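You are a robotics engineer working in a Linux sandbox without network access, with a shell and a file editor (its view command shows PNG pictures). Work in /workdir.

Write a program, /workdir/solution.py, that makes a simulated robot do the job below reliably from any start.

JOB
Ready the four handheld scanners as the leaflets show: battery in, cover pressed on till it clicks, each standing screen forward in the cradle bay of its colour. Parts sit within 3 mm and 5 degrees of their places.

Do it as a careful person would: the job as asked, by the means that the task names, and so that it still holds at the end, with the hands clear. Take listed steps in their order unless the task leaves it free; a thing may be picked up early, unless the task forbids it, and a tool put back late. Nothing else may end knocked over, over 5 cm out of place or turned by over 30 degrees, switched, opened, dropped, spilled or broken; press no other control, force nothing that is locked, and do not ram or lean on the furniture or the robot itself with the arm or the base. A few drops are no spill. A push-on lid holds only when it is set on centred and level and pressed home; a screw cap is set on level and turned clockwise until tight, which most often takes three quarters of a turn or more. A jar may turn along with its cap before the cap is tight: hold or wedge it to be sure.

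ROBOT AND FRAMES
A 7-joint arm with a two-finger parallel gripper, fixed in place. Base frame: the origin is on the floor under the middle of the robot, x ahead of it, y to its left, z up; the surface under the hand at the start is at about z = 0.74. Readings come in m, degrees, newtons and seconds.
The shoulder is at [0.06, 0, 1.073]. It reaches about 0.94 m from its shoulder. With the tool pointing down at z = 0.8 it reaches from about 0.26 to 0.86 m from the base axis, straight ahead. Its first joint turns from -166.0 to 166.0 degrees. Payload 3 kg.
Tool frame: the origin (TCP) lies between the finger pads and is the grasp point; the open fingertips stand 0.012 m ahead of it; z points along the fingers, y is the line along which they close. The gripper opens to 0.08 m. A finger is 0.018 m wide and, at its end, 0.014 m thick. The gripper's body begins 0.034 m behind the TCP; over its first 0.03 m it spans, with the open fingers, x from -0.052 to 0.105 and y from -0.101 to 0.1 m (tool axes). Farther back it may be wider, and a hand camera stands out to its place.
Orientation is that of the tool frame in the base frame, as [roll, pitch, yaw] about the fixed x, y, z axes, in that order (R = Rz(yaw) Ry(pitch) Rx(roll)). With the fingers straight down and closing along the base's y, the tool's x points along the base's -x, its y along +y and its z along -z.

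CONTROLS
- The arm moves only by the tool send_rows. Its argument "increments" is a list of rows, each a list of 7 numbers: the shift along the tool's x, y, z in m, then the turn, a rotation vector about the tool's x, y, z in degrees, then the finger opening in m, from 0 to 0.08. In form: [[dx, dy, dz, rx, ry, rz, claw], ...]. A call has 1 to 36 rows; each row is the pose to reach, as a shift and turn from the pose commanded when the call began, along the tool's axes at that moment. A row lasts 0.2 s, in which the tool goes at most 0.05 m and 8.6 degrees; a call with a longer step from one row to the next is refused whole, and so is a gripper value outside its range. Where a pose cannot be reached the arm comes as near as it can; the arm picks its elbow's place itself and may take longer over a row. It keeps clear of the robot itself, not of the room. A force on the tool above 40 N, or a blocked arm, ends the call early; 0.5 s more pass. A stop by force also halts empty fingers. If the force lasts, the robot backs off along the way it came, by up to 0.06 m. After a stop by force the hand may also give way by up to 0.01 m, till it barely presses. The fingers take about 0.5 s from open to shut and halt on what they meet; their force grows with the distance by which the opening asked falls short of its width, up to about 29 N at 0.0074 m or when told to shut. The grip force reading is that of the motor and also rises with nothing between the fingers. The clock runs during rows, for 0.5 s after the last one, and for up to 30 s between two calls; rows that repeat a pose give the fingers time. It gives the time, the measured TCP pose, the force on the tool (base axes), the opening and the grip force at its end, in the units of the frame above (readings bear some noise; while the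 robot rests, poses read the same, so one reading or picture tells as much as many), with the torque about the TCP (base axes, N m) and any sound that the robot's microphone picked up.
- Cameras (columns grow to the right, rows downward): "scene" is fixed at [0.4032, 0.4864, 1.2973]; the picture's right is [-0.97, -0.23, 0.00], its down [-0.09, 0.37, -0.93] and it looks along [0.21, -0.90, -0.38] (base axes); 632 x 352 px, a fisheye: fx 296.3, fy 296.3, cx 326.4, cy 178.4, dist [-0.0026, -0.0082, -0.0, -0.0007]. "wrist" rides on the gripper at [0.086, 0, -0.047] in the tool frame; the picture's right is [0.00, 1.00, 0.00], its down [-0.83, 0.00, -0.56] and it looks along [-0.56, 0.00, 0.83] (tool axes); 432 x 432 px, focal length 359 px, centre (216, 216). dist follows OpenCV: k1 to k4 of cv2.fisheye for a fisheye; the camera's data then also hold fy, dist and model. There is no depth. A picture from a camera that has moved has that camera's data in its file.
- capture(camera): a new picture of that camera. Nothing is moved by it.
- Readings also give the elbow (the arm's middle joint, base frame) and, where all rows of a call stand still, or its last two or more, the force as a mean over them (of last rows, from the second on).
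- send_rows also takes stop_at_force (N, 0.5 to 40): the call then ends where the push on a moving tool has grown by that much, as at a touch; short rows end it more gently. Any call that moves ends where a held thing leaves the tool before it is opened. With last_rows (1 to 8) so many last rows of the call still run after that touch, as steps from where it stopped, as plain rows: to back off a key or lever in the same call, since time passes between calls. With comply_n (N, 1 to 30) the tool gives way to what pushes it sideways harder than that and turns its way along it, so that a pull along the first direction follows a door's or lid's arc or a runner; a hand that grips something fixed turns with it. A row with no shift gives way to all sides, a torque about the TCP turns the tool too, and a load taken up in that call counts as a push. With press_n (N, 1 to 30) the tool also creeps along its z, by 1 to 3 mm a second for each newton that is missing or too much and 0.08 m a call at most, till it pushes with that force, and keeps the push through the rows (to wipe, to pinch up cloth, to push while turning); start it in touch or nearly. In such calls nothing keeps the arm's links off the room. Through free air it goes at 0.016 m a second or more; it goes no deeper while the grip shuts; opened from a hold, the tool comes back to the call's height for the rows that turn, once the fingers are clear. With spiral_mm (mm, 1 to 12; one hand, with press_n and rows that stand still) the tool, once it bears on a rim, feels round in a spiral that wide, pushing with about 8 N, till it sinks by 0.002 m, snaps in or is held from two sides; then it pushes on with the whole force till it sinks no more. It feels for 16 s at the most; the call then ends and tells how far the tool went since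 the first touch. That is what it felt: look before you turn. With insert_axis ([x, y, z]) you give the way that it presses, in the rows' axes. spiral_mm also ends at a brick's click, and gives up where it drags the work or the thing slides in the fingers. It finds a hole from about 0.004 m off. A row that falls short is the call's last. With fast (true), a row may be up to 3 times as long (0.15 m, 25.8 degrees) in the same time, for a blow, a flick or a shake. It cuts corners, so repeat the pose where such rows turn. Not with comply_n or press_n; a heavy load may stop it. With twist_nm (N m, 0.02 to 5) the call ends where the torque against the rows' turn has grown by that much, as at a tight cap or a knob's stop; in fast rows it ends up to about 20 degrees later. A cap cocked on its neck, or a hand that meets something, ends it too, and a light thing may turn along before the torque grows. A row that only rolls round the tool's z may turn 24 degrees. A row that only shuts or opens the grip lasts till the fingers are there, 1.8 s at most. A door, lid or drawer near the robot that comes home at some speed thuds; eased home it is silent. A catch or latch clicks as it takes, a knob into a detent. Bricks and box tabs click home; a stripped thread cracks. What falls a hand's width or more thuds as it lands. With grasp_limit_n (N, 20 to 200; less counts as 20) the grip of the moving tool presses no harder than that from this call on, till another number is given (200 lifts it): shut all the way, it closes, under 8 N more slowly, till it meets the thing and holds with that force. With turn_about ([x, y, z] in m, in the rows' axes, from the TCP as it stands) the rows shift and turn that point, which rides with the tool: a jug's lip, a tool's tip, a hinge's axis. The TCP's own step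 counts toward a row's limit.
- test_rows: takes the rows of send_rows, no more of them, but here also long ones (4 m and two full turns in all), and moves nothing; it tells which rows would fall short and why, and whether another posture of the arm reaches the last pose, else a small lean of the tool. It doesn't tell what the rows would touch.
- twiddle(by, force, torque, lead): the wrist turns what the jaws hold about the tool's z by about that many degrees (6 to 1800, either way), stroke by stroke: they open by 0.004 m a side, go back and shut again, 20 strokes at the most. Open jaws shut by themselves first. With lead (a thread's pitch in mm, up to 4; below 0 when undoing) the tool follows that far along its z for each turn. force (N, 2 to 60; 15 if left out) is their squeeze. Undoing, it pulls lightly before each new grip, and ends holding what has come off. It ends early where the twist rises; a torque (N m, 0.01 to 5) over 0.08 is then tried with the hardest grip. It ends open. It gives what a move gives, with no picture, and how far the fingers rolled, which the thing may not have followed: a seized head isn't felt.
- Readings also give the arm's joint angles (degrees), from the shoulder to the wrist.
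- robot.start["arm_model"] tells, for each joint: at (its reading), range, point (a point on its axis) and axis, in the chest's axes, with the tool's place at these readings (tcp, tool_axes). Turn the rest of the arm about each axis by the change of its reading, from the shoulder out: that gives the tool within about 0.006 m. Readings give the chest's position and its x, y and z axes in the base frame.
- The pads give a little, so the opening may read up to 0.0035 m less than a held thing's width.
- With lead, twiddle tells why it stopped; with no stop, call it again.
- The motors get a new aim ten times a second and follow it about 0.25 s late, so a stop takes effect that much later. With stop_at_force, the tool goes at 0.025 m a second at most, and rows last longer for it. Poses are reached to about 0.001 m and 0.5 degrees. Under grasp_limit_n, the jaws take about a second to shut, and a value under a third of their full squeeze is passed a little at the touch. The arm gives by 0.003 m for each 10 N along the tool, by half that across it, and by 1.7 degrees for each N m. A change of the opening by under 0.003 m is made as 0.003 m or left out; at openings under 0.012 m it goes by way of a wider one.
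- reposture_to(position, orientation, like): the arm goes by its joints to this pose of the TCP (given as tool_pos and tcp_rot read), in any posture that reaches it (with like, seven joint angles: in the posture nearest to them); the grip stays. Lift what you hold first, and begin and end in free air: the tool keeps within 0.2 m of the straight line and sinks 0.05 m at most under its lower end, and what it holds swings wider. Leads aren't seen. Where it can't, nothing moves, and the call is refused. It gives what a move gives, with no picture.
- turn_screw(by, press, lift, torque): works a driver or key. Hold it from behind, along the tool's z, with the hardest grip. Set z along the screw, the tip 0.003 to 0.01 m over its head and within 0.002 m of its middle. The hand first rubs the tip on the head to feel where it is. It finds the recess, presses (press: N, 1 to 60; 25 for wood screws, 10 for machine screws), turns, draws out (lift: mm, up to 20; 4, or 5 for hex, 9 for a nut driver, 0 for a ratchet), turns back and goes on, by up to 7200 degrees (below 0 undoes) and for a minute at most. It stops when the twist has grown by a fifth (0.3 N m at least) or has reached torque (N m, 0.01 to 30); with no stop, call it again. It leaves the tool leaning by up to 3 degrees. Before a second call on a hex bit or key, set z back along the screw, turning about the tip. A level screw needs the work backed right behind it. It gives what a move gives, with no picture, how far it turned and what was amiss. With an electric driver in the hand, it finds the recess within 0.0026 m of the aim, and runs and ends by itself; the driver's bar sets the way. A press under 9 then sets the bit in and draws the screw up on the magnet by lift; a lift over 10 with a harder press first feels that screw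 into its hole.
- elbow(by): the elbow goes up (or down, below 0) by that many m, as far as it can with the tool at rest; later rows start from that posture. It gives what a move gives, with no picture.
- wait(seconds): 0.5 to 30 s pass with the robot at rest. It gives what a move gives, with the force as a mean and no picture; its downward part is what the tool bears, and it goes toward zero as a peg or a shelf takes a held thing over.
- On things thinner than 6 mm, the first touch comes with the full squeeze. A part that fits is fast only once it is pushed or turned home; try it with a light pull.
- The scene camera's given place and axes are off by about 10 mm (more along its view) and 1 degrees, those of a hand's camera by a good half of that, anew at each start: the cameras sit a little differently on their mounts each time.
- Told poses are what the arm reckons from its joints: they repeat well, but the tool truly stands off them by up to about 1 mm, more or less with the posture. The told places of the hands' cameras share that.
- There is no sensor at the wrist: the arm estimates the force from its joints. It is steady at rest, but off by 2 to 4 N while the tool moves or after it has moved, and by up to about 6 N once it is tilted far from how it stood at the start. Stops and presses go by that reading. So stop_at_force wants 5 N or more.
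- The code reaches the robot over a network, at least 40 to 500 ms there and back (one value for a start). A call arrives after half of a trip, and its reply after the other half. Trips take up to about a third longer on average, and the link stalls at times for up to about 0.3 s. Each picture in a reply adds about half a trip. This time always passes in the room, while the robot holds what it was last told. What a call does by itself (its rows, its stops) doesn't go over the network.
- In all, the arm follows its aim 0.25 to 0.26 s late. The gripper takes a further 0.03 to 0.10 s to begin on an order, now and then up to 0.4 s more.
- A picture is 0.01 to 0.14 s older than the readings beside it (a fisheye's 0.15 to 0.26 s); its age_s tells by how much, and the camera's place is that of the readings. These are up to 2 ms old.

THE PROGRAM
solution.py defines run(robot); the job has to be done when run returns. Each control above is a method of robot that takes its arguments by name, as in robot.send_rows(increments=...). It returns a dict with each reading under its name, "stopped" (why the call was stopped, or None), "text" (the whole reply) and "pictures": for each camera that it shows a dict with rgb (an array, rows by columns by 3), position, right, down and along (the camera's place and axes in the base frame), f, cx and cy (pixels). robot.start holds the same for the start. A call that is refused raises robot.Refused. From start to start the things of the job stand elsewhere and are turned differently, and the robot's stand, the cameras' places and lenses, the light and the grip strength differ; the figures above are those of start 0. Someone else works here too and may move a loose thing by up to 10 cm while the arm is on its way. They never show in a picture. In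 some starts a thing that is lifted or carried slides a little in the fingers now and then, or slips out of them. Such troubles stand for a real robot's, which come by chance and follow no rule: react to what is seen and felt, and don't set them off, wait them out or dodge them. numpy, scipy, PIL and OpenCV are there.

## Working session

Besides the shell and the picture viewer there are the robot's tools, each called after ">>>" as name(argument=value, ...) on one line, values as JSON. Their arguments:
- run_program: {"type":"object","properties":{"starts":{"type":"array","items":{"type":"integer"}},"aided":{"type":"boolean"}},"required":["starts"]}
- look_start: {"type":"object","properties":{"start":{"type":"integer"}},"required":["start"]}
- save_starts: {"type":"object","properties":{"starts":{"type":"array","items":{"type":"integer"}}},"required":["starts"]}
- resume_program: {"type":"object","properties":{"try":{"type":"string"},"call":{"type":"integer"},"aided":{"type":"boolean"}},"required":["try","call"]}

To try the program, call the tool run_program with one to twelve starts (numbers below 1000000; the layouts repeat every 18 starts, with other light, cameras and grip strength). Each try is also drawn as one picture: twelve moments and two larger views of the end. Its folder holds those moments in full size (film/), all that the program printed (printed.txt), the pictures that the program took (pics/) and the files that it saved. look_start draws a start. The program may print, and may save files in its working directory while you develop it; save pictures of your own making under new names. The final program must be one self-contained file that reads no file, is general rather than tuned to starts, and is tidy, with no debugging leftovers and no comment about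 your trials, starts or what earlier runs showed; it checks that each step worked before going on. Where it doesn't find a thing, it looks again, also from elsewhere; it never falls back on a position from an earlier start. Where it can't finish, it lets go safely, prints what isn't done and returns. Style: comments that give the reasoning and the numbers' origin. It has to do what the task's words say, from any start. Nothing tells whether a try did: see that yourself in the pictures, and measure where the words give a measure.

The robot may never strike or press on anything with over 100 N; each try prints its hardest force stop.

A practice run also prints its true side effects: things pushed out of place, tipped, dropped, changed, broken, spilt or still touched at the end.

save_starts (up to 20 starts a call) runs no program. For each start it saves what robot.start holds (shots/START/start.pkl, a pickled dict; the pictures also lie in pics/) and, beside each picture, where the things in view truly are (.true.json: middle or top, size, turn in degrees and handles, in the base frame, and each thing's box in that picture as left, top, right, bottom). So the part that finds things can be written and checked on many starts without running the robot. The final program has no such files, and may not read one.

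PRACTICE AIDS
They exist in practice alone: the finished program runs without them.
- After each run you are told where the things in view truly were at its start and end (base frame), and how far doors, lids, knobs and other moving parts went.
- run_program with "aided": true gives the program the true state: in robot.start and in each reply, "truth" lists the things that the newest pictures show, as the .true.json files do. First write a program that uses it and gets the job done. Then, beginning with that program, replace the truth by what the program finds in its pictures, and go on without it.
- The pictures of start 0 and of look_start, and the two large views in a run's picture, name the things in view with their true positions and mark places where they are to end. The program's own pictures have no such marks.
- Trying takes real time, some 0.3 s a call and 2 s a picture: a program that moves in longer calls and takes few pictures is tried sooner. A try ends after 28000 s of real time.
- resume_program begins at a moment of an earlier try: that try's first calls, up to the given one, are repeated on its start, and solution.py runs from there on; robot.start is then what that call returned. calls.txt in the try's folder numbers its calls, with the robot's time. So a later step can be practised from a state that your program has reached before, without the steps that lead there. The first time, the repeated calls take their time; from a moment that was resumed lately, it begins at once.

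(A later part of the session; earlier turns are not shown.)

View /workdir/tmp/a.png

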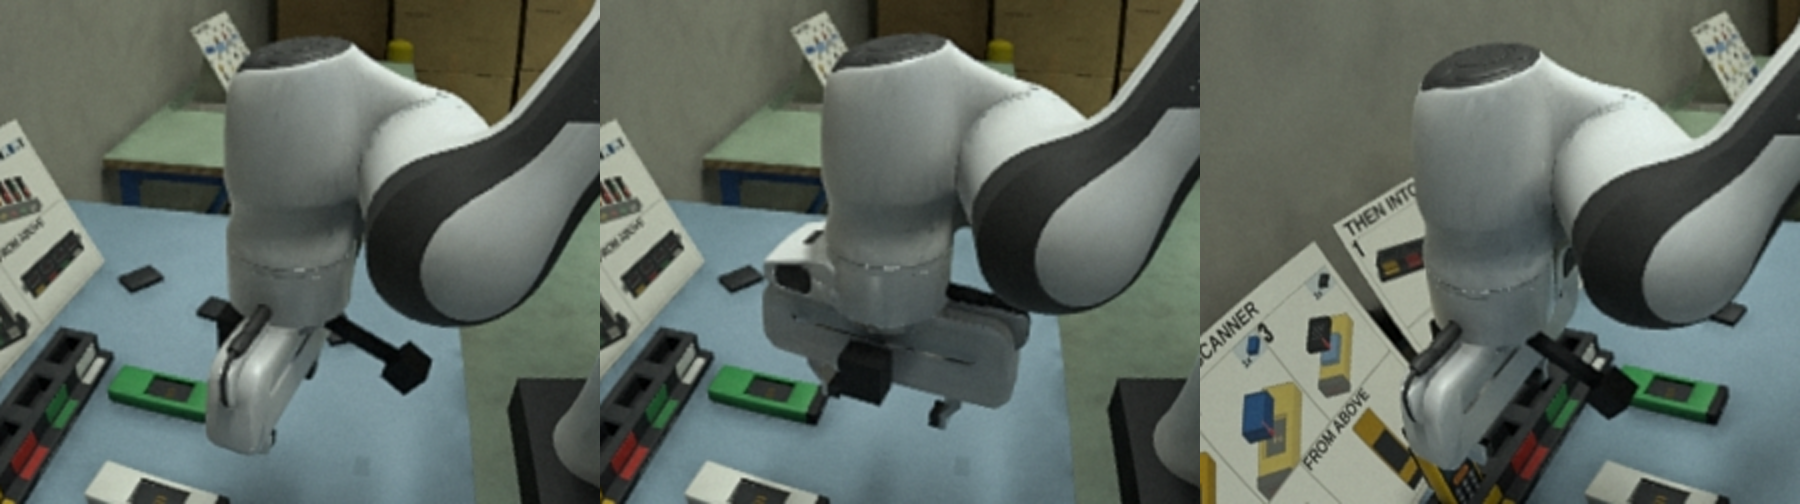

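>>> run_program(starts=[18,19,20,21,22,23,24,25,26], aided=true)

```text
start 18: the program ran to its end; ended at 20 s after 18 calls; force stops 0; side effects: none; picture: runs/008_start18/film.png
truly, at the start (base frame, m): yellow handheld scanner middle [0.513, 0.062, 0.752], turned -88.0 degrees; blue battery middle [0.507, 0.487, 0.748], turned -6.0 degrees; red handheld scanner middle [0.691, 0.319, 0.752], turned 150.0 degrees; blue battery middle [0.664, 0.45, 0.748], turned 92.0 degrees; green handheld scanner middle [0.628, -0.019, 0.752], turned 87.0 degrees; blue battery middle [0.47, 0.343, 0.748], turned 150.0 degrees; white handheld scanner middle [0.586, 0.15, 0.752], turned 84.0 degrees; blue battery middle [0.574, 0.396, 0.748], turned 175.0 degrees; black battery cover middle [0.429, -0.211, 0.746], turned 28.0 degrees; black battery cover middle [0.609, -0.221, 0.746], turned -104.0 degrees; black battery cover middle [0.557, -0.125, 0.746], turned -132.0 degrees; black battery cover middle [0.767, -0.279, 0.746], turned -38.0 degrees
truly, at the end (base frame, m): yellow handheld scanner middle [0.513, 0.062, 0.752], turned -88.0 degrees; blue battery middle [0.507, 0.487, 0.748], turned -6.0 degrees; red handheld scanner middle [0.691, 0.319, 0.752], turned 150.0 degrees; blue battery middle [0.664, 0.45, 0.748], turned 92.0 degrees; green handheld scanner middle [0.628, -0.019, 0.752], turned 87.0 degrees; blue battery middle [0.47, 0.343, 0.748], turned 150.0 degrees; white handheld scanner middle [0.586, 0.15, 0.752], turned 84.0 degrees; blue battery middle [0.574, 0.396, 0.748], turned 175.0 degrees; black battery cover middle [0.429, -0.211, 0.746], turned 28.0 degrees; black battery cover middle [0.609, -0.221, 0.746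], turned -104.0 degrees; black battery cover middle [0.557, -0.125, 0.746], turned -132.0 degrees; black battery cover middle [0.767, -0.279, 0.746], turned -38.0 degrees

start 19: the program ran to its end; ended at 16 s after 18 calls; force stops 0; side effects: none; picture: runs/008_start19/film.png
truly, at the start (base frame, m): yellow handheld scanner middle [0.593, -0.097, 0.752], turned 91.0 degrees; blue battery middle [0.48, 0.348, 0.748], turned -165.0 degrees; red handheld scanner middle [0.65, 0.147, 0.752], turned -98.0 degrees; blue battery middle [0.473, 0.1, 0.748], turned 12.0 degrees; green handheld scanner middle [0.567, -0.214, 0.752], turned 103.0 degrees; blue battery middle [0.795, 0.23, 0.748], turned -29.0 degrees; white handheld scanner middle [0.53, -0.01, 0.752], turned -81.0 degrees; blue battery middle [0.626, 0.383, 0.748], turned -125.0 degrees; black battery cover middle [0.592, -0.48, 0.746], turned 96.0 degrees; black battery cover middle [0.533, -0.371, 0.746], turned -6.0 degrees; black battery cover middle [0.73, -0.318, 0.746], turned -152.0 degrees; black battery cover middle [0.715, -0.502, 0.746], turned -47.0 degrees
truly, at the end (base frame, m): yellow handheld scanner middle [0.593, -0.097, 0.752], turned 91.0 degrees; blue battery middle [0.48, 0.348, 0.748], turned -165.0 degrees; red handheld scanner middle [0.65, 0.147, 0.752], turned -98.0 degrees; blue battery middle [0.473, 0.1, 0.748], turned 12.0 degrees; green handheld scanner middle [0.567, -0.214, 0.752], turned 103.0 degrees; blue battery middle [0.795, 0.23, 0.748], turned -29.0 degrees; white handheld scanner middle [0.53, -0.01, 0.752], turned -81.0 degrees; blue battery middle [0.626, 0.383, 0.748], turned -125.0 degrees; black battery cover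 middle [0.592, -0.48, 0.746], turned 96.0 degrees; black battery cover middle [0.533, -0.371, 0.746], turned -6.0 degrees; black battery cover middle [0.73, -0.318, 0.746], turned -152.0 degrees; black battery cover middle [0.715, -0.502, 0.746], turned -47.0 degrees

start 20: the program ran to its end; ended at 19 s after 18 calls; force stops 0; side effects: none; picture: runs/008_start20/film.png
truly, at the start (base frame, m): yellow handheld scanner middle [0.327, 0.386, 0.752], turned -168.0 degrees; blue battery middle [0.126, 0.795, 0.748], turned 146.0 degrees; red handheld scanner middle [0.237, 0.565, 0.752], turned 146.0 degrees; blue battery middle [0.059, 0.701, 0.748], turned -145.0 degrees; green handheld scanner middle [0.455, 0.229, 0.752], turned 93.0 degrees; blue battery middle [0.193, 0.686, 0.748], turned -146.0 degrees; white handheld scanner middle [0.36, 0.658, 0.752], turned 54.0 degrees; blue battery middle [0.214, 0.765, 0.748], turned 69.0 degrees; black battery cover middle [0.657, 0.374, 0.746], turned 133.0 degrees; black battery cover middle [0.745, 0.207, 0.746], turned 129.0 degrees; black battery cover middle [0.567, 0.471, 0.746], turned 26.0 degrees; black battery cover middle [0.732, 0.33, 0.746], turned 74.0 degrees
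truly, at the end (base frame, m): yellow handheld scanner middle [0.327, 0.386, 0.752], turned -168.0 degrees; blue battery middle [0.126, 0.795, 0.748], turned 146.0 degrees; red handheld scanner middle [0.237, 0.565, 0.752], turned 146.0 degrees; blue battery middle [0.059, 0.701, 0.748], turned -145.0 degrees; green handheld scanner middle [0.455, 0.229, 0.752], turned 93.0 degrees; blue battery middle [0.193, 0.686, 0.748], turned -146.0 degrees; white handheld scanner middle [0.36, 0.658, 0.752], turned 54.0 degrees; blue battery middle [0.214, 0.765, 0.748], turned 69.0 degrees; black battery cover middle [0.657, 0.374, 0.746], turned 133.0 degrees; black battery cover middle [0.745, 0.207, 0.746], turned 129.0 degrees; black battery cover middle [0.567, 0.471, 0.746], turned 26.0 degrees; black battery cover middle [0.732, 0.33, 0.746], turned 74.0 degrees

start 21: the program ran to its end; ended at 20 s after 18 calls; force stops 0; side effects: none; picture: runs/008_start21/film.png
truly, at the start (base frame, m): yellow handheld scanner middle [0.468, -0.126, 0.752], turned -167.0 degrees; blue battery middle [0.728, 0.393, 0.748], turned -173.0 degrees; red handheld scanner middle [0.449, 0.383, 0.752], turned 112.0 degrees; blue battery middle [0.715, 0.523, 0.748], turned 150.0 degrees; green handheld scanner middle [0.636, 0.008, 0.752], turned 90.0 degrees; blue battery middle [0.513, 0.521, 0.748], turned 179.0 degrees; white handheld scanner middle [0.608, 0.127, 0.752], turned -2.0 degrees; blue battery middle [0.566, 0.336, 0.748], turned 1.0 degrees; black battery cover middle [0.679, -0.092, 0.746], turned 153.0 degrees; black battery cover middle [0.686, -0.288, 0.746], turned 13.0 degrees; black battery cover middle [0.503, 0.046, 0.746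], turned 136.0 degrees; black battery cover middle [0.775, -0.167, 0.746], turned -91.0 degrees
truly, at the end (base frame, m): yellow handheld scanner middle [0.468, -0.126, 0.752], turned -167.0 degrees; blue battery middle [0.728, 0.393, 0.748], turned -173.0 degrees; red handheld scanner middle [0.449, 0.383, 0.752], turned 112.0 degrees; blue battery middle [0.715, 0.523, 0.748], turned 150.0 degrees; green handheld scanner middle [0.636, 0.008, 0.752], turned 90.0 degrees; blue battery middle [0.513, 0.521, 0.748], turned 179.0 degrees; white handheld scanner middle [0.608, 0.127, 0.752], turned -2.0 degrees; blue battery middle [0.566, 0.336, 0.748], turned 1.0 degrees; black battery cover middle [0.679, -0.092, 0.746], turned 153.0 degrees; black battery cover middle [0.686, -0.288, 0.746], turned 13.0 degrees; black battery cover middle [0.503, 0.046, 0.746], turned 136.0 degrees; black battery cover middle [0.775, -0.167, 0.746], turned -91.0 degrees

start 22: the program ran to its end; ended at 20 s after 18 calls; force stops 0; side effects: none; picture: runs/008_start22/film.png
truly, at the start (base frame, m): yellow handheld scanner middle [0.543, 0.414, 0.752], turned 112.0 degrees; blue battery middle [0.346, 0.575, 0.748], turned -80.0 degrees; red handheld scanner middle [0.38, 0.738, 0.752], turned -25.0 degrees; blue battery middle [0.288, 0.424, 0.748], turned 160.0 degrees; green handheld scanner middle [0.713, 0.323, 0.752], turned 124.0 degrees; blue battery middle [0.252, 0.654, 0.748], turned 156.0 degrees; white handheld scanner middle [0.433, 0.524, 0.752], turned 151.0 degrees; blue battery middle [0.167, 0.725, 0.748], turned 19.0 degrees; black battery cover middle [0.421, 0.234, 0.746], turned 88.0 degrees; black battery cover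 middle [0.646, 0.21, 0.746], turned 45.0 degrees; black battery cover middle [0.372, 0.326, 0.746], turned 45.0 degrees; black battery cover middle [0.816, 0.16, 0.746], turned 56.0 degrees
truly, at the end (base frame, m): yellow handheld scanner middle [0.543, 0.414, 0.752], turned 112.0 degrees; green handheld scanner middle [0.713, 0.323, 0.752], turned 124.0 degrees; black battery cover middle [0.646, 0.21, 0.746], turned 45.0 degrees; black battery cover middle [0.816, 0.16, 0.746], turned 56.0 degrees

start 23: the program ran to its end; ended at 27 s after 18 calls; force stops 0; side effects: none; picture: runs/008_start23/film.png
truly, at the start (base frame, m): yellow handheld scanner middle [0.416, 0.431, 0.752], turned 143.0 degrees; blue battery middle [0.251, 0.611, 0.748], turned 151.0 degrees; red handheld scanner middle [0.332, 0.577, 0.752], turned -52.0 degrees; blue battery middle [0.088, 0.685, 0.748], turned -177.0 degrees; green handheld scanner middle [0.62, 0.398, 0.752], turned -64.0 degrees; blue battery middle [0.216, 0.818, 0.748], turned 85.0 degrees; white handheld scanner middle [0.407, 0.54, 0.752], turned 135.0 degrees; blue battery middle [0.311, 0.706, 0.748], turned -34.0 degrees; black battery cover middle [0.713, 0.319, 0.746], turned 54.0 degrees; black battery cover middle [0.799, 0.245, 0.746], turned 133.0 degrees; black battery cover middle [0.805, 0.395, 0.746], turned -130.0 degrees; black battery cover middle [0.618, 0.129, 0.746], turned -15.0 degrees
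truly, at the end (base frame, m): yellow handheld scanner middle [0.416, 0.431, 0.752], turned 143.0 degrees; blue battery middle [0.251, 0.611, 0.748], turned 151.0 degrees; red handheld scanner middle [0.332, 0.577, 0.752], turned -52.0 degrees; blue battery middle [0.088, 0.685, 0.748], turned -177.0 degrees; blue battery middle [0.216, 0.818, 0.748], turned 85.0 degrees; white handheld scanner middle [0.407, 0.54, 0.752], turned 135.0 degrees; blue battery middle [0.311, 0.706, 0.748], turned -34.0 degrees

start 24: the program ran to its end; ended at 18 s after 18 calls; force stops 0; side effects: none; picture: runs/008_start24/film.png
truly, at the start (base frame, m): yellow handheld scanner middle [0.624, 0.066, 0.752], turned 91.0 degrees; blue battery middle [0.498, 0.069, 0.748], turned 159.0 degrees; red handheld scanner middle [0.464, 0.287, 0.752], turned 95.0 degrees; blue battery middle [0.475, 0.199, 0.748], turned 71.0 degrees; green handheld scanner middle [0.611, -0.026, 0.752], turned 76.0 degrees; blue battery middle [0.572, 0.376, 0.748], turned -42.0 degrees; white handheld scanner middle [0.633, 0.167, 0.752], turned 91.0 degrees; blue battery middle [0.532, 0.473, 0.748], turned -174.0 degrees; black battery cover middle [0.512, -0.188, 0.746], turned -56.0 degrees; black battery cover middle [0.606, -0.15, 0.746], turned 3.0 degrees; black battery cover middle [0.693, -0.349, 0.746], turned 166.0 degrees; black battery cover middle [0.693, -0.153, 0.746], turned 155.0 degrees
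truly, at the end (base frame, m): yellow handheld scanner middle [0.624, 0.066, 0.752], turned 91.0 degrees; blue battery middle [0.498, 0.069, 0.748], turned 159.0 degrees; red handheld scanner middle [0.464, 0.287, 0.752], turned 95.0 degrees; blue battery middle [0.475, 0.199, 0.748], turned 71.0 degrees; green handheld scanner middle [0.611, -0.026, 0.752], turned 76.0 degrees; blue battery middle [0.572, 0.376, 0.748], turned -42.0 degrees; white handheld scanner middle [0.633, 0.167, 0.752], turned 91.0 degrees; blue battery middle [0.532, 0.473, 0.748], turned -174.0 degrees; black battery cover middle [0.512, -0.188, 0.746], turned -56.0 degrees; black battery cover middle [0.606, -0.15, 0.746], turned 3.0 degrees; black battery cover middle [0.693, -0.349, 0.746], turned 166.0 degrees; black battery cover middle [0.693, -0.153, 0.746], turned 155.0 degrees

start 25: the program ran to its end; ended at 19 s after 18 calls; force stops 0; side effects: none; picture: runs/008_start25/film.png
truly, at the start (base frame, m): yellow handheld scanner middle [0.441, 0.359, 0.752], turned -44.0 degrees; blue battery middle [0.269, 0.739, 0.748], turned -52.0 degrees; red handheld scanner middle [0.321, 0.598, 0.752], turned -155.0 degrees; blue battery middle [0.164, 0.683, 0.748], turned -150.0 degrees; green handheld scanner middle [0.567, 0.381, 0.752], turned 135.0 degrees; blue battery middle [0.271, 0.501, 0.748], turned 39.0 degrees; white handheld scanner middle [0.386, 0.435, 0.752], turned 141.0 degrees; blue battery middle [0.24, 0.815, 0.748], turned 62.0 degrees; black battery cover middle [0.574, 0.251, 0.746], turned -14.0 degrees; black battery cover middle [0.495, 0.16, 0.746], turned 133.0 degrees; black battery cover middle [0.747, 0.381, 0.746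], turned -14.0 degrees; black battery cover middle [0.834, 0.289, 0.746], turned 59.0 degrees
truly, at the end (base frame, m): green handheld scanner middle [0.567, 0.381, 0.752], turned 135.0 degrees; black battery cover middle [0.574, 0.251, 0.746], turned -14.0 degrees; black battery cover middle [0.747, 0.381, 0.746], turned -14.0 degrees; black battery cover middle [0.834, 0.289, 0.746], turned 59.0 degrees

start 26: the program ran to its end; ended at 19 s after 18 calls; force stops 0; side effects: none; picture: runs/008_start26/film.png
truly, at the start (base frame, m): yellow handheld scanner middle [0.534, 0.12, 0.752], turned 121.0 degrees; blue battery middle [0.572, 0.323, 0.748], turned 152.0 degrees; red handheld scanner middle [0.62, 0.232, 0.752], turned 90.0 degrees; blue battery middle [0.43, 0.246, 0.748], turned -127.0 degrees; green handheld scanner middle [0.626, -0.023, 0.752], turned 82.0 degrees; blue battery middle [0.503, 0.476, 0.748], turned -88.0 degrees; white handheld scanner middle [0.707, 0.328, 0.752], turned 98.0 degrees; blue battery middle [0.598, 0.419, 0.748], turned -161.0 degrees; black battery cover middle [0.518, -0.141, 0.746], turned 11.0 degrees; black battery cover middle [0.528, -0.238, 0.746], turned -18.0 degrees; black battery cover middle [0.639, -0.114, 0.746], turned -81.0 degrees; black battery cover middle [0.696, -0.215, 0.746], turned 9.0 degrees
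truly, at the end (base frame, m): yellow handheld scanner middle [0.534, 0.12, 0.752], turned 121.0 degrees; blue battery middle [0.572, 0.323, 0.748], turned 152.0 degrees; red handheld scanner middle [0.62, 0.232, 0.752], turned 90.0 degrees; blue battery middle [0.43, 0.246, 0.748], turned -127.0 degrees; green handheld scanner middle [0.626, -0.023, 0.752], turned 82.0 degrees; blue battery middle [0.503, 0.476, 0.748], turned -88.0 degrees; white handheld scanner middle [0.707, 0.328, 0.752], turned 98.0 degrees; blue battery middle [0.598, 0.419, 0.748], turned -161.0 degrees; black battery cover middle [0.518, -0.141, 0.746], turned 11.0 degrees; black battery cover middle [0.528, -0.238, 0.746], turned -18.0 degrees; black battery cover middle [0.639, -0.114, 0.746], turned -81.0 degrees; black battery cover middle [0.696, -0.215, 0.746], turned 9.0 degrees
```

```bash
cd /workdir && ls && cat lib0.py && cat geo.py && cat view.py && ls runs runs/008_start18
```

```text
e1.py
e2.py
e3.py
e4.py
e5.py
e6.py
g1.py
g2.py
g3.py
g4.py
geo.py
lib0.py
pics
runs
sheet.py
shots
solution.py
start0
tmp
view.py
import numpy as np, cv2, pickle
from scipy.spatial.transform import Rotation as Rot
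def rpy(r): return Rot.from_euler('xyz', r, degrees=True).as_matrix()
def rv(v): return Rot.from_rotvec(np.array(v,float), degrees=True).as_matrix()
DOWN=np.diag([-1.,1,-1])
def toolR(yaw=0,pitch=0):
    # pitch>0: fingers point forward (away along heading)
    return rv([0,0,yaw])@rv([0,-pitch,0])@DOWN
CAMP=np.array([0.086,0,-0.047]); CAMA=np.array([-0.5631,0,0.8264])
class Arm:
    def __init__(s,robot):
        s.r=robot; s.take(robot.start); s.claw=0.08; s.n=0; s.cp=s.p.copy(); s.cR=s.R.copy(); s.tR=s.R.copy()
    def take(s,rep):
        s.rep=rep; s.p=np.array(rep['tool_pos']); s.R=rpy(rep['tcp_rot'])
        return rep
    def rows(s,p,R,claw,step=0.04,turn=7.):
        d=s.cR.T@(np.array(p)-s.cp); w=Rot.from_matrix(s.cR.T@R).as_rotvec(degrees=True)
        n=int(max(1,np.ceil(np.linalg.norm(d)/step),np.ceil(np.linalg.norm(w)/turn)))
        return [[*map(float,d*k/n),*map(float,w*k/n),claw] for k in range(1,n+1)]
    def move(s,p=None,R=None,claw=None,step=0.04,turn=7.,hold=0,**kw):
        if R is None:R=s.tR if p is not None else s.R
        if p is None:p=s.p
        else: s.tR=R
        p=np.array(p,float)
        if claw is not None:s.claw=claw
        stay=p is s.cp
        while True:
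            s.cp=s.p.copy(); s.cR=s.R.copy()
            rows=s.rows(p,R,s.claw,step,turn)
            last=len(rows)+hold<=36
            if last: rows+=[rows[-1]]*hold
            rows=rows[:36]
            rep=s.take(s.r.send_rows(increments=rows,**kw))
            s.cp=s.cp+s.cR@np.array(rows[-1][:3]); s.cR=s.cR@rv(rows[-1][3:6])
            if rep['stopped'] or 'out of reach' in rep['text'] or 'press_n' in kw or 'comply_n' in kw: s.cp=s.p.copy(); s.cR=s.R.copy()
            if last or rep['stopped']:break
        extra=[l for l in rep['text'].split('\n') if l.split(':')[0] not in ('time','tool_pos','tcp_rot','wrist_force','moment','opening','finger_force','joint angles','elbow','chest position','chest axes',"joints allow a turn about the tool's z of")]
        print('mv',np.round(p,4),'err',np.round((s.p-p)*1000,1),np.round(Rot.from_matrix(s.R@R.T).as_rotvec(degrees=True),2),'F',rep['wrist_force'],'M',rep['moment'],'o',rep['opening'],rep['finger_force'],'q',np.round(rep['joint angles']).astype(int),'t',rep['time'],extra or '')
        return rep
    def look(s,target,yaw,pitch,dist,name):
        R=toolR(yaw,pitch); p=np.array(target)-R@(CAMP+CAMA*dist)
        s.move(p,R,hold=1); return s.snap(name)
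    def snap(s,name,cam='wrist'):
        rep=s.r.capture(camera=cam); rep['last']={k:v for k,v in s.rep.items() if k!='pictures'}
        pickle.dump(rep,open(f'{name}.pkl','wb'))
        return rep

    def truth(s,near=None,name=None):
        rep=s.snap(name or 'tmp_t')
        for t in rep['truth']:
            if near is None or np.hypot(t['centre'][0]-near[0],t['centre'][1]-near[1])<0.06: print('   T',*[v for k,v in t.items() if k not in('box','size')])
import numpy as np, cv2, pickle
from scipy.spatial.transform import Rotation as Rot
from scipy.optimize import least_squares
from scipy.ndimage import map_coordinates, gaussian_filter1d
def rz(a): c,s=np.cos(a),np.sin(a); return np.array([[c,-s,0],[s,c,0],[0,0,1]])
class V:
    def __init__(s,f):
        d=pickle.load(open(f,'rb')); p=d['pictures']['wrist']; s.d=d
        s.rgb=p['rgb'].astype(np.float32); s.p0=np.array(p['position']); R=np.array([p['right'],p['down'],p['along']]).T
        u,_,vt=np.linalg.svd(R); s.R0=u@vt; s.f0=p['f']; s.c=np.array([p['cx'],p['cy']])-0.5; s.name=f
        s.set(np.zeros(7))
    def set(s,k):
        s.p=s.p0+s.R0@k[:3]; s.R=s.R0@Rot.from_rotvec(k[3:6]).as_matrix(); s.f=s.f0*(1+k[6])
    def proj(s,P):
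        q=(P-s.p)@s.R; return s.c+s.f*q[...,:2]/q[...,2:]
    def ray(s,uv):
        uv=np.array(uv,float); q=np.concatenate([(uv-s.c)/s.f,np.ones(uv.shape[:-1]+(1,))],-1); return q@s.R.T
    def onz(s,uv,z):
        r=s.ray(uv); return s.p+r*((z-s.p[2])/r[...,2:])
def seg(a,b,n1=None,n2=None,r=0.,n=12):
    return (np.array(a,float),np.array(b,float),None if n1 is None else np.array(n1,float),None if n2 is None else np.array(n2,float),r,n)
def rbox(lo,hi,r,n=12):
    lo=np.array(lo)+r;hi=np.array(hi)-r;E=[];I=np.eye(3)
    for ax in range(3):
        i,j=[k for k in range(3) if k!=ax]
        for si in(-1,1):
            for sj in(-1,1):
                a=lo.copy();b=hi.copy()
                a[i]=b[i]=hi[i] if si>0 else lo[i];a[j]=b[j]=hi[j] if sj>0 else lo[j]
                E.append(seg(a,b,si*I[i],sj*I[j],max(r,1e-6),n if ax<2 else 3))
    return E
def rect(c,u,v,nrm,n=8):
    c,u,v=map(np.array,(c,u,v));P=[c-u-v,c+u-v,c+u+v,c-u+v]
    return [seg(P[i],P[(i+1)%4],nrm,None,0,n) for i in range(4)]
def points(E,R,t,v):
    cam=R.T@(v.p-t);P=[];T=[];vis=[];idx=[]
    for k,(a,b,n1,n2,r,n) in enumerate(E):
        s=(np.arange(n)+1.)/(n+1);p=a+np.outer(s,b-a);tt=(b-a)/np.linalg.norm(b-a);w=cam-a
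        if r>0:
            m=np.cross(tt,w);m/=np.linalg.norm(m)
            if m@(n1+n2)<0:m=-m
            ok=(m@n1>0)&(m@n2>0);p=p+r*m
        else: ok=n1 is None or n1@w>0.15*np.linalg.norm(w)
        P.append(p);T.append(np.tile(tt,(n,1)));vis+=[ok]*n;idx+=[k]*n
    return np.vstack(P)@R.T+t,np.vstack(T)@R.T,np.array(vis),np.array(idx)
def measure(v,P,T,rng):
    uv=v.proj(P);d=v.proj(P+1e-3*T)-uv;d/=np.linalg.norm(d,axis=1)[:,None];n=d[:,::-1]*[1,-1]
    s=np.arange(-rng-2,rng+2.01,0.25)
    xy=uv[:,None,None]+s[None,:,None,None]*n[:,None,None]+np.array([-1.5,-.5,.5,1.5])[None,None,:,None]*d[:,None,None]
    pr=np.stack([map_coordinates(v.rgb[...,c],[xy[...,1],xy[...,0]],order=1,mode='nearest').mean(2) for c in range(3)],-1)
    g=np.linalg.norm(gaussian_filter1d(pr,2.5,axis=1,order=1),axis=2)*4
    gg=g*np.exp(-0.5*(s/(rng))**2);gg[:,:8]=0;gg[:,-8:]=0
    k=gg.argmax(1);i=np.arange(len(k))
    for _ in range(3): k=np.clip(k+(g[i,k+1]>g[i,k])*1-(g[i,k-1]>g[i,k])*1,2,len(s)-3)
    a,b,c=g[i,k-1],g[i,k],g[i,k+1];off=s[k]+0.25*np.clip(0.5*(a-c)/(a-2*b+c-1e-9),-1,1)
    q=uv+off[:,None]*n
    ok=(b>2.5)&(np.abs(off)<rng)&(uv>3).all(1)&(uv<428).all(1)&~((uv[:,1]>333)&((uv[:,0]<100)|(uv[:,0]>360)))
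    return q,n,ok
def solve(views,model,x0,free,rngs=(12,8,5,3,2,2),prior=None,verbose=True):
    x=dict(x0)
    def cam(x): return np.array([x['k%d'%i] for i in range(7)])
    for rng in rngs:
        M=[]
        for v in views:
            v.set(cam(x));E,R,t=model(x);P,T,vis,idx=points(E,R,t,v);q,n,ok=measure(v,P,T,rng);M.append((q,n,ok&vis,idx))
        def res(z):
            y=dict(x);y.update(zip(free,z));E,R,t=model(y);o=[]
            for v,(q,n,ok,_) in zip(views,M):
                v.set(cam(y));P=points(E,R,t,v)[0];o.append(((v.proj(P)-q)*n).sum(1)[ok])
            return np.concatenate(o)
        r=least_squares(res,[x[k] for k in free],loss='cauchy',f_scale=rng/4,x_scale=1e-3,diff_step=None,max_nfev=8)
        x.update(zip(free,r.x));e=res(r.x)
        if verbose:print(rng,len(e),'med',np.median(np.abs(e)).round(3))
    return x,M
def draw(views,model,x,M,out,cols=3,sc=2):
    ims=[]
    for v,(q,n,ok,_) in zip(views,M):
        v.set(np.array([x['k%d'%i] for i in range(7)]));E,R,t=model(x);P,T,vis,_=points(E,R,t,v);uv=v.proj(P)
        im=cv2.resize(v.rgb[:,:,::-1].astype(np.uint8),None,fx=sc,fy=sc,interpolation=cv2.INTER_CUBIC)
        for a,b,o,w in zip(uv,q,ok,vis):
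            if w and np.abs(a).max()<1000: cv2.circle(im,tuple(((a+.5)*sc-.5).round().astype(int)),1,(0,255,0) if o and np.linalg.norm(a-b)<1 else (0,0,255),-1)
        ims.append(im)
    while len(ims)%cols: ims.append(ims[0]*0)
    cv2.imwrite(out,np.vstack([np.hstack(ims[i:i+cols]) for i in range(0,len(ims),cols)]))
import sys,pickle,cv2,numpy as np
# view.py out cols scale rot files...
out,cols,sc,rot=sys.argv[1],int(sys.argv[2]),float(sys.argv[3]),int(sys.argv[4])
ims=[]
for f in sys.argv[5:]:
    if f.endswith('.pkl'):
        d=pickle.load(open(f,'rb')); p=d['pictures']; im=list(p.values())[-1]['rgb'][:,:,::-1]
    else: im=cv2.imread(f)
    if rot: im=im[::-1,::-1]
    im=cv2.resize(np.ascontiguousarray(im),None,fx=sc,fy=sc,interpolation=cv2.INTER_CUBIC)
    cv2.putText(im,f.split('/')[-1][:-4],(3,14),0,0.5,(0,255,255),1)
    ims.append(im)
H=max(i.shape[0] for i in ims);W=max(i.shape[1] for i in ims)
ims=[cv2.copyMakeBorder(i,0,H-i.shape[0],0,W-i.shape[1],cv2.BORDER_CONSTANT) for i in ims]
while len(ims)%cols: ims.append(ims[0]*0)
cv2.imwrite(out,np.vstack([np.hstack(ims[i:i+cols]) for i in range(0,len(ims),cols)]))
runs:
002_start1
003_start0
004_start0
005_start0
006_start0
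007_start0
008_start18
008_start19
008_start20
008_start21
008_start22
008_start23
008_start24
008_start25
008_start26

runs/008_start18:
calls.txt
film
film.png
pics
printed.txt
solution.py
v000.pkl
v020.pkl
v040.pkl
v060.pkl
v080.pkl
v100.pkl
v120.pkl
v140.pkl
```

```bash
cd /workdir && cat e6.py; cat e5.py 2>/dev/null | head -100; cat shots/0/pics/*wrist*.true.json | head -c 3000
```

```text
def run(robot):
    a=Arm(robot)
    def at(az,r=0.42,z=1.05): return np.array([0.06+r*np.cos(np.radians(az)),r*np.sin(np.radians(az)),z])
    az0=np.degrees(np.arctan2(a.p[1],a.p[0]-0.06))
    L=list(range(-40,101,20))
    if az0>30:L=L[::-1]
    for az in np.linspace(az0,L[0],4)[1:-1]: a.move(at(az),toolR(az,-5))
    for az in L:
        a.move(at(az),toolR(az,-5),hold=1); a.snap(f'v{az+40:03d}')
def run(robot):
    robot.start=robot.wait(seconds=0.5)
    a=Arm(robot); Z=0.7412
    print(robot.start['text'])
    P=np.array([0.50,0.0,0.92])
    a.move(P,toolR(0,0),claw=0.054); a.truth(P,'d0')
    r=robot.elbow(by=0.3); a.take(r); print(r['text'])
    for pitch in (15,25,30):
        a.move(P,toolR(0,pitch),turn=4); a.truth(P,'d%d'%pitch)
    a.move(claw=0.0,hold=1); rep=a.snap('d31')
    t=[t for t in rep['truth'] if t['name'].startswith('yellow')][0]
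    print(t)
    pit=30-(90-t['tilt'])
    a.move(P+[0,0,0.02],toolR(0,pit)); rep=a.snap('d32')
    t=[t for t in rep['truth'] if t['name'].startswith('yellow')][0]
    print(t)
    off=a.p-np.array(t['centre'])-[0.0008,0.0007,0.0012]
    r=robot.elbow(by=0.3); a.take(r); print(r['joint angles'])
    B=np.array([0.7808,0.2322,Z+0.016+0.075])
    a.move(B+off+[-0.1,0,0.05],toolR(0,pit)); a.truth(B,'e0')
    a.move(B+off+[0,0,0.04],toolR(0,pit)); a.move(B+off+[0,0,0.04],toolR(0,pit)); a.truth(B,'e1')
    a.move(B+off+[0,0,-0.003],toolR(0,pit),step=0.004,stop_at_force=10); a.truth(B,'e2')
    a.move(claw=0.07); a.move(a.p+[-0.01,0,0.05]); a.truth(B,'e3')
    a.move(B+[-0.12,0,0.13],toolR(0,10),claw=0.08); a.truth(B,'e4');a.snap('e5','scene')
    a.move([0.45,0.1,1.0],toolR(0,0))
    # look toward the scene camera
    a.move([0.5,0.0,1.0],toolR(100,0))
    a.move([0.5,0.05,1.0],toolR(100,60)); a.snap('f0')
    a.move([0.5,0.05,1.0],toolR(130,40)); a.snap('f1')
    a.move([0.5,0.0,1.0],toolR(100,0))
    r=robot.elbow(by=0.3); a.take(r); print(r['joint angles'])
    a.move([0.45,0.15,0.95],toolR(-13,0)); a.snap('f2','scene')
    a.move([0.45,0.15,0.95],toolR(77,0)); a.snap('f3','scene')
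{"time_s": 0.0, "things": [{"name": "yellow handheld scanner", "centre": [0.513, 0.062, 0.752], "size": [0.056, 0.15, 0.024], "yaw": -88.0, "tilt": 0, "foot_top_z": [0.74, 0.764], "box": [238, 81, 302, 227]}, {"name": "blue battery", "centre": [0.507, 0.487, 0.748], "size": [0.038, 0.058, 0.017], "yaw": -6.0, "tilt": 0, "foot_top_z": [0.74, 0.757]}, {"name": "red handheld scanner", "centre": [0.691, 0.319, 0.752], "size": [0.056, 0.15, 0.024], "yaw": 150.0, "tilt": 0, "foot_top_z": [0.74, 0.764], "box": [392, 246, 432, 302]}, {"name": "blue battery", "centre": [0.664, 0.45, 0.748], "size": [0.038, 0.058, 0.017], "yaw": 92.0, "tilt": 0, "foot_top_z": [0.74, 0.757]}, {"name": "green handheld scanner", "centre": [0.628, -0.019, 0.752], "size": [0.056, 0.15, 0.024], "yaw": 87.0, "tilt": 0, "foot_top_z": [0.74, 0.764], "box": [164, 189, 217, 298]}, {"name": "blue battery", "centre": [0.47, 0.343, 0.748], "size": [0.038, 0.058, 0.017], "yaw": 150.0, "tilt": 0, "foot_top_z": [0.74, 0.757]}, {"name": "white handheld scanner", "centre": [0.586, 0.15, 0.752], "size": [0.056, 0.15, 0.024], "yaw": 84.0, "tilt": 0, "foot_top_z": [0.74, 0.764], "box": [298, 153, 390, 276]}, {"name": "blue battery", "centre": [0.574, 0.396, 0.748], "size": [0.038, 0.058, 0.017], "yaw": 175.0, "tilt": 0, "foot_top_z": [0.74, 0.757]}, {"name": "black battery cover", "centre": [0.429, -0.211, 0.746], "size": [0.046, 0.066, 0.013], "yaw": 28.0, "tilt": 0, "foot_top_z": [0.74, 0.753], "box": [0, 54, 16, 86]}, {"name": "black battery cover", "centre": [0.609, -0.221, 0.746], "size": [0.046, 0.066, 0.013], "yaw": -104.0, "tilt": 0, "foot_top_z": [0.74, 0.753], "box": [0, 202, 41, 258]}, {"name": "black battery cover", "centre": [0.557, -0.125, 0.746], "size": [0.046, 0.066, 0.013], "yaw": -132.0, "tilt": 0, "foot_top_z":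 [0.74, 0.753], "box": [57, 159, 127, 225]}, {"name": "black battery cover", "centre": [0.767, -0.279, 0.746], "size": [0.046, 0.066, 0.013], "yaw": -38.0, "tilt": 0, "foot_top_z": [0.74, 0.753], "box": [0, 299, 42, 339]}]}
```

```bash
cd /workdir && python3 view.py tmp/a.png 4 1 1 runs/008_start18/v*.pkl && python3 view.py tmp/b.png 4 1 1 runs/008_start20/v*.pkl; cat runs/008_start20/printed.txt | head -20
```

```text
(no output)
```

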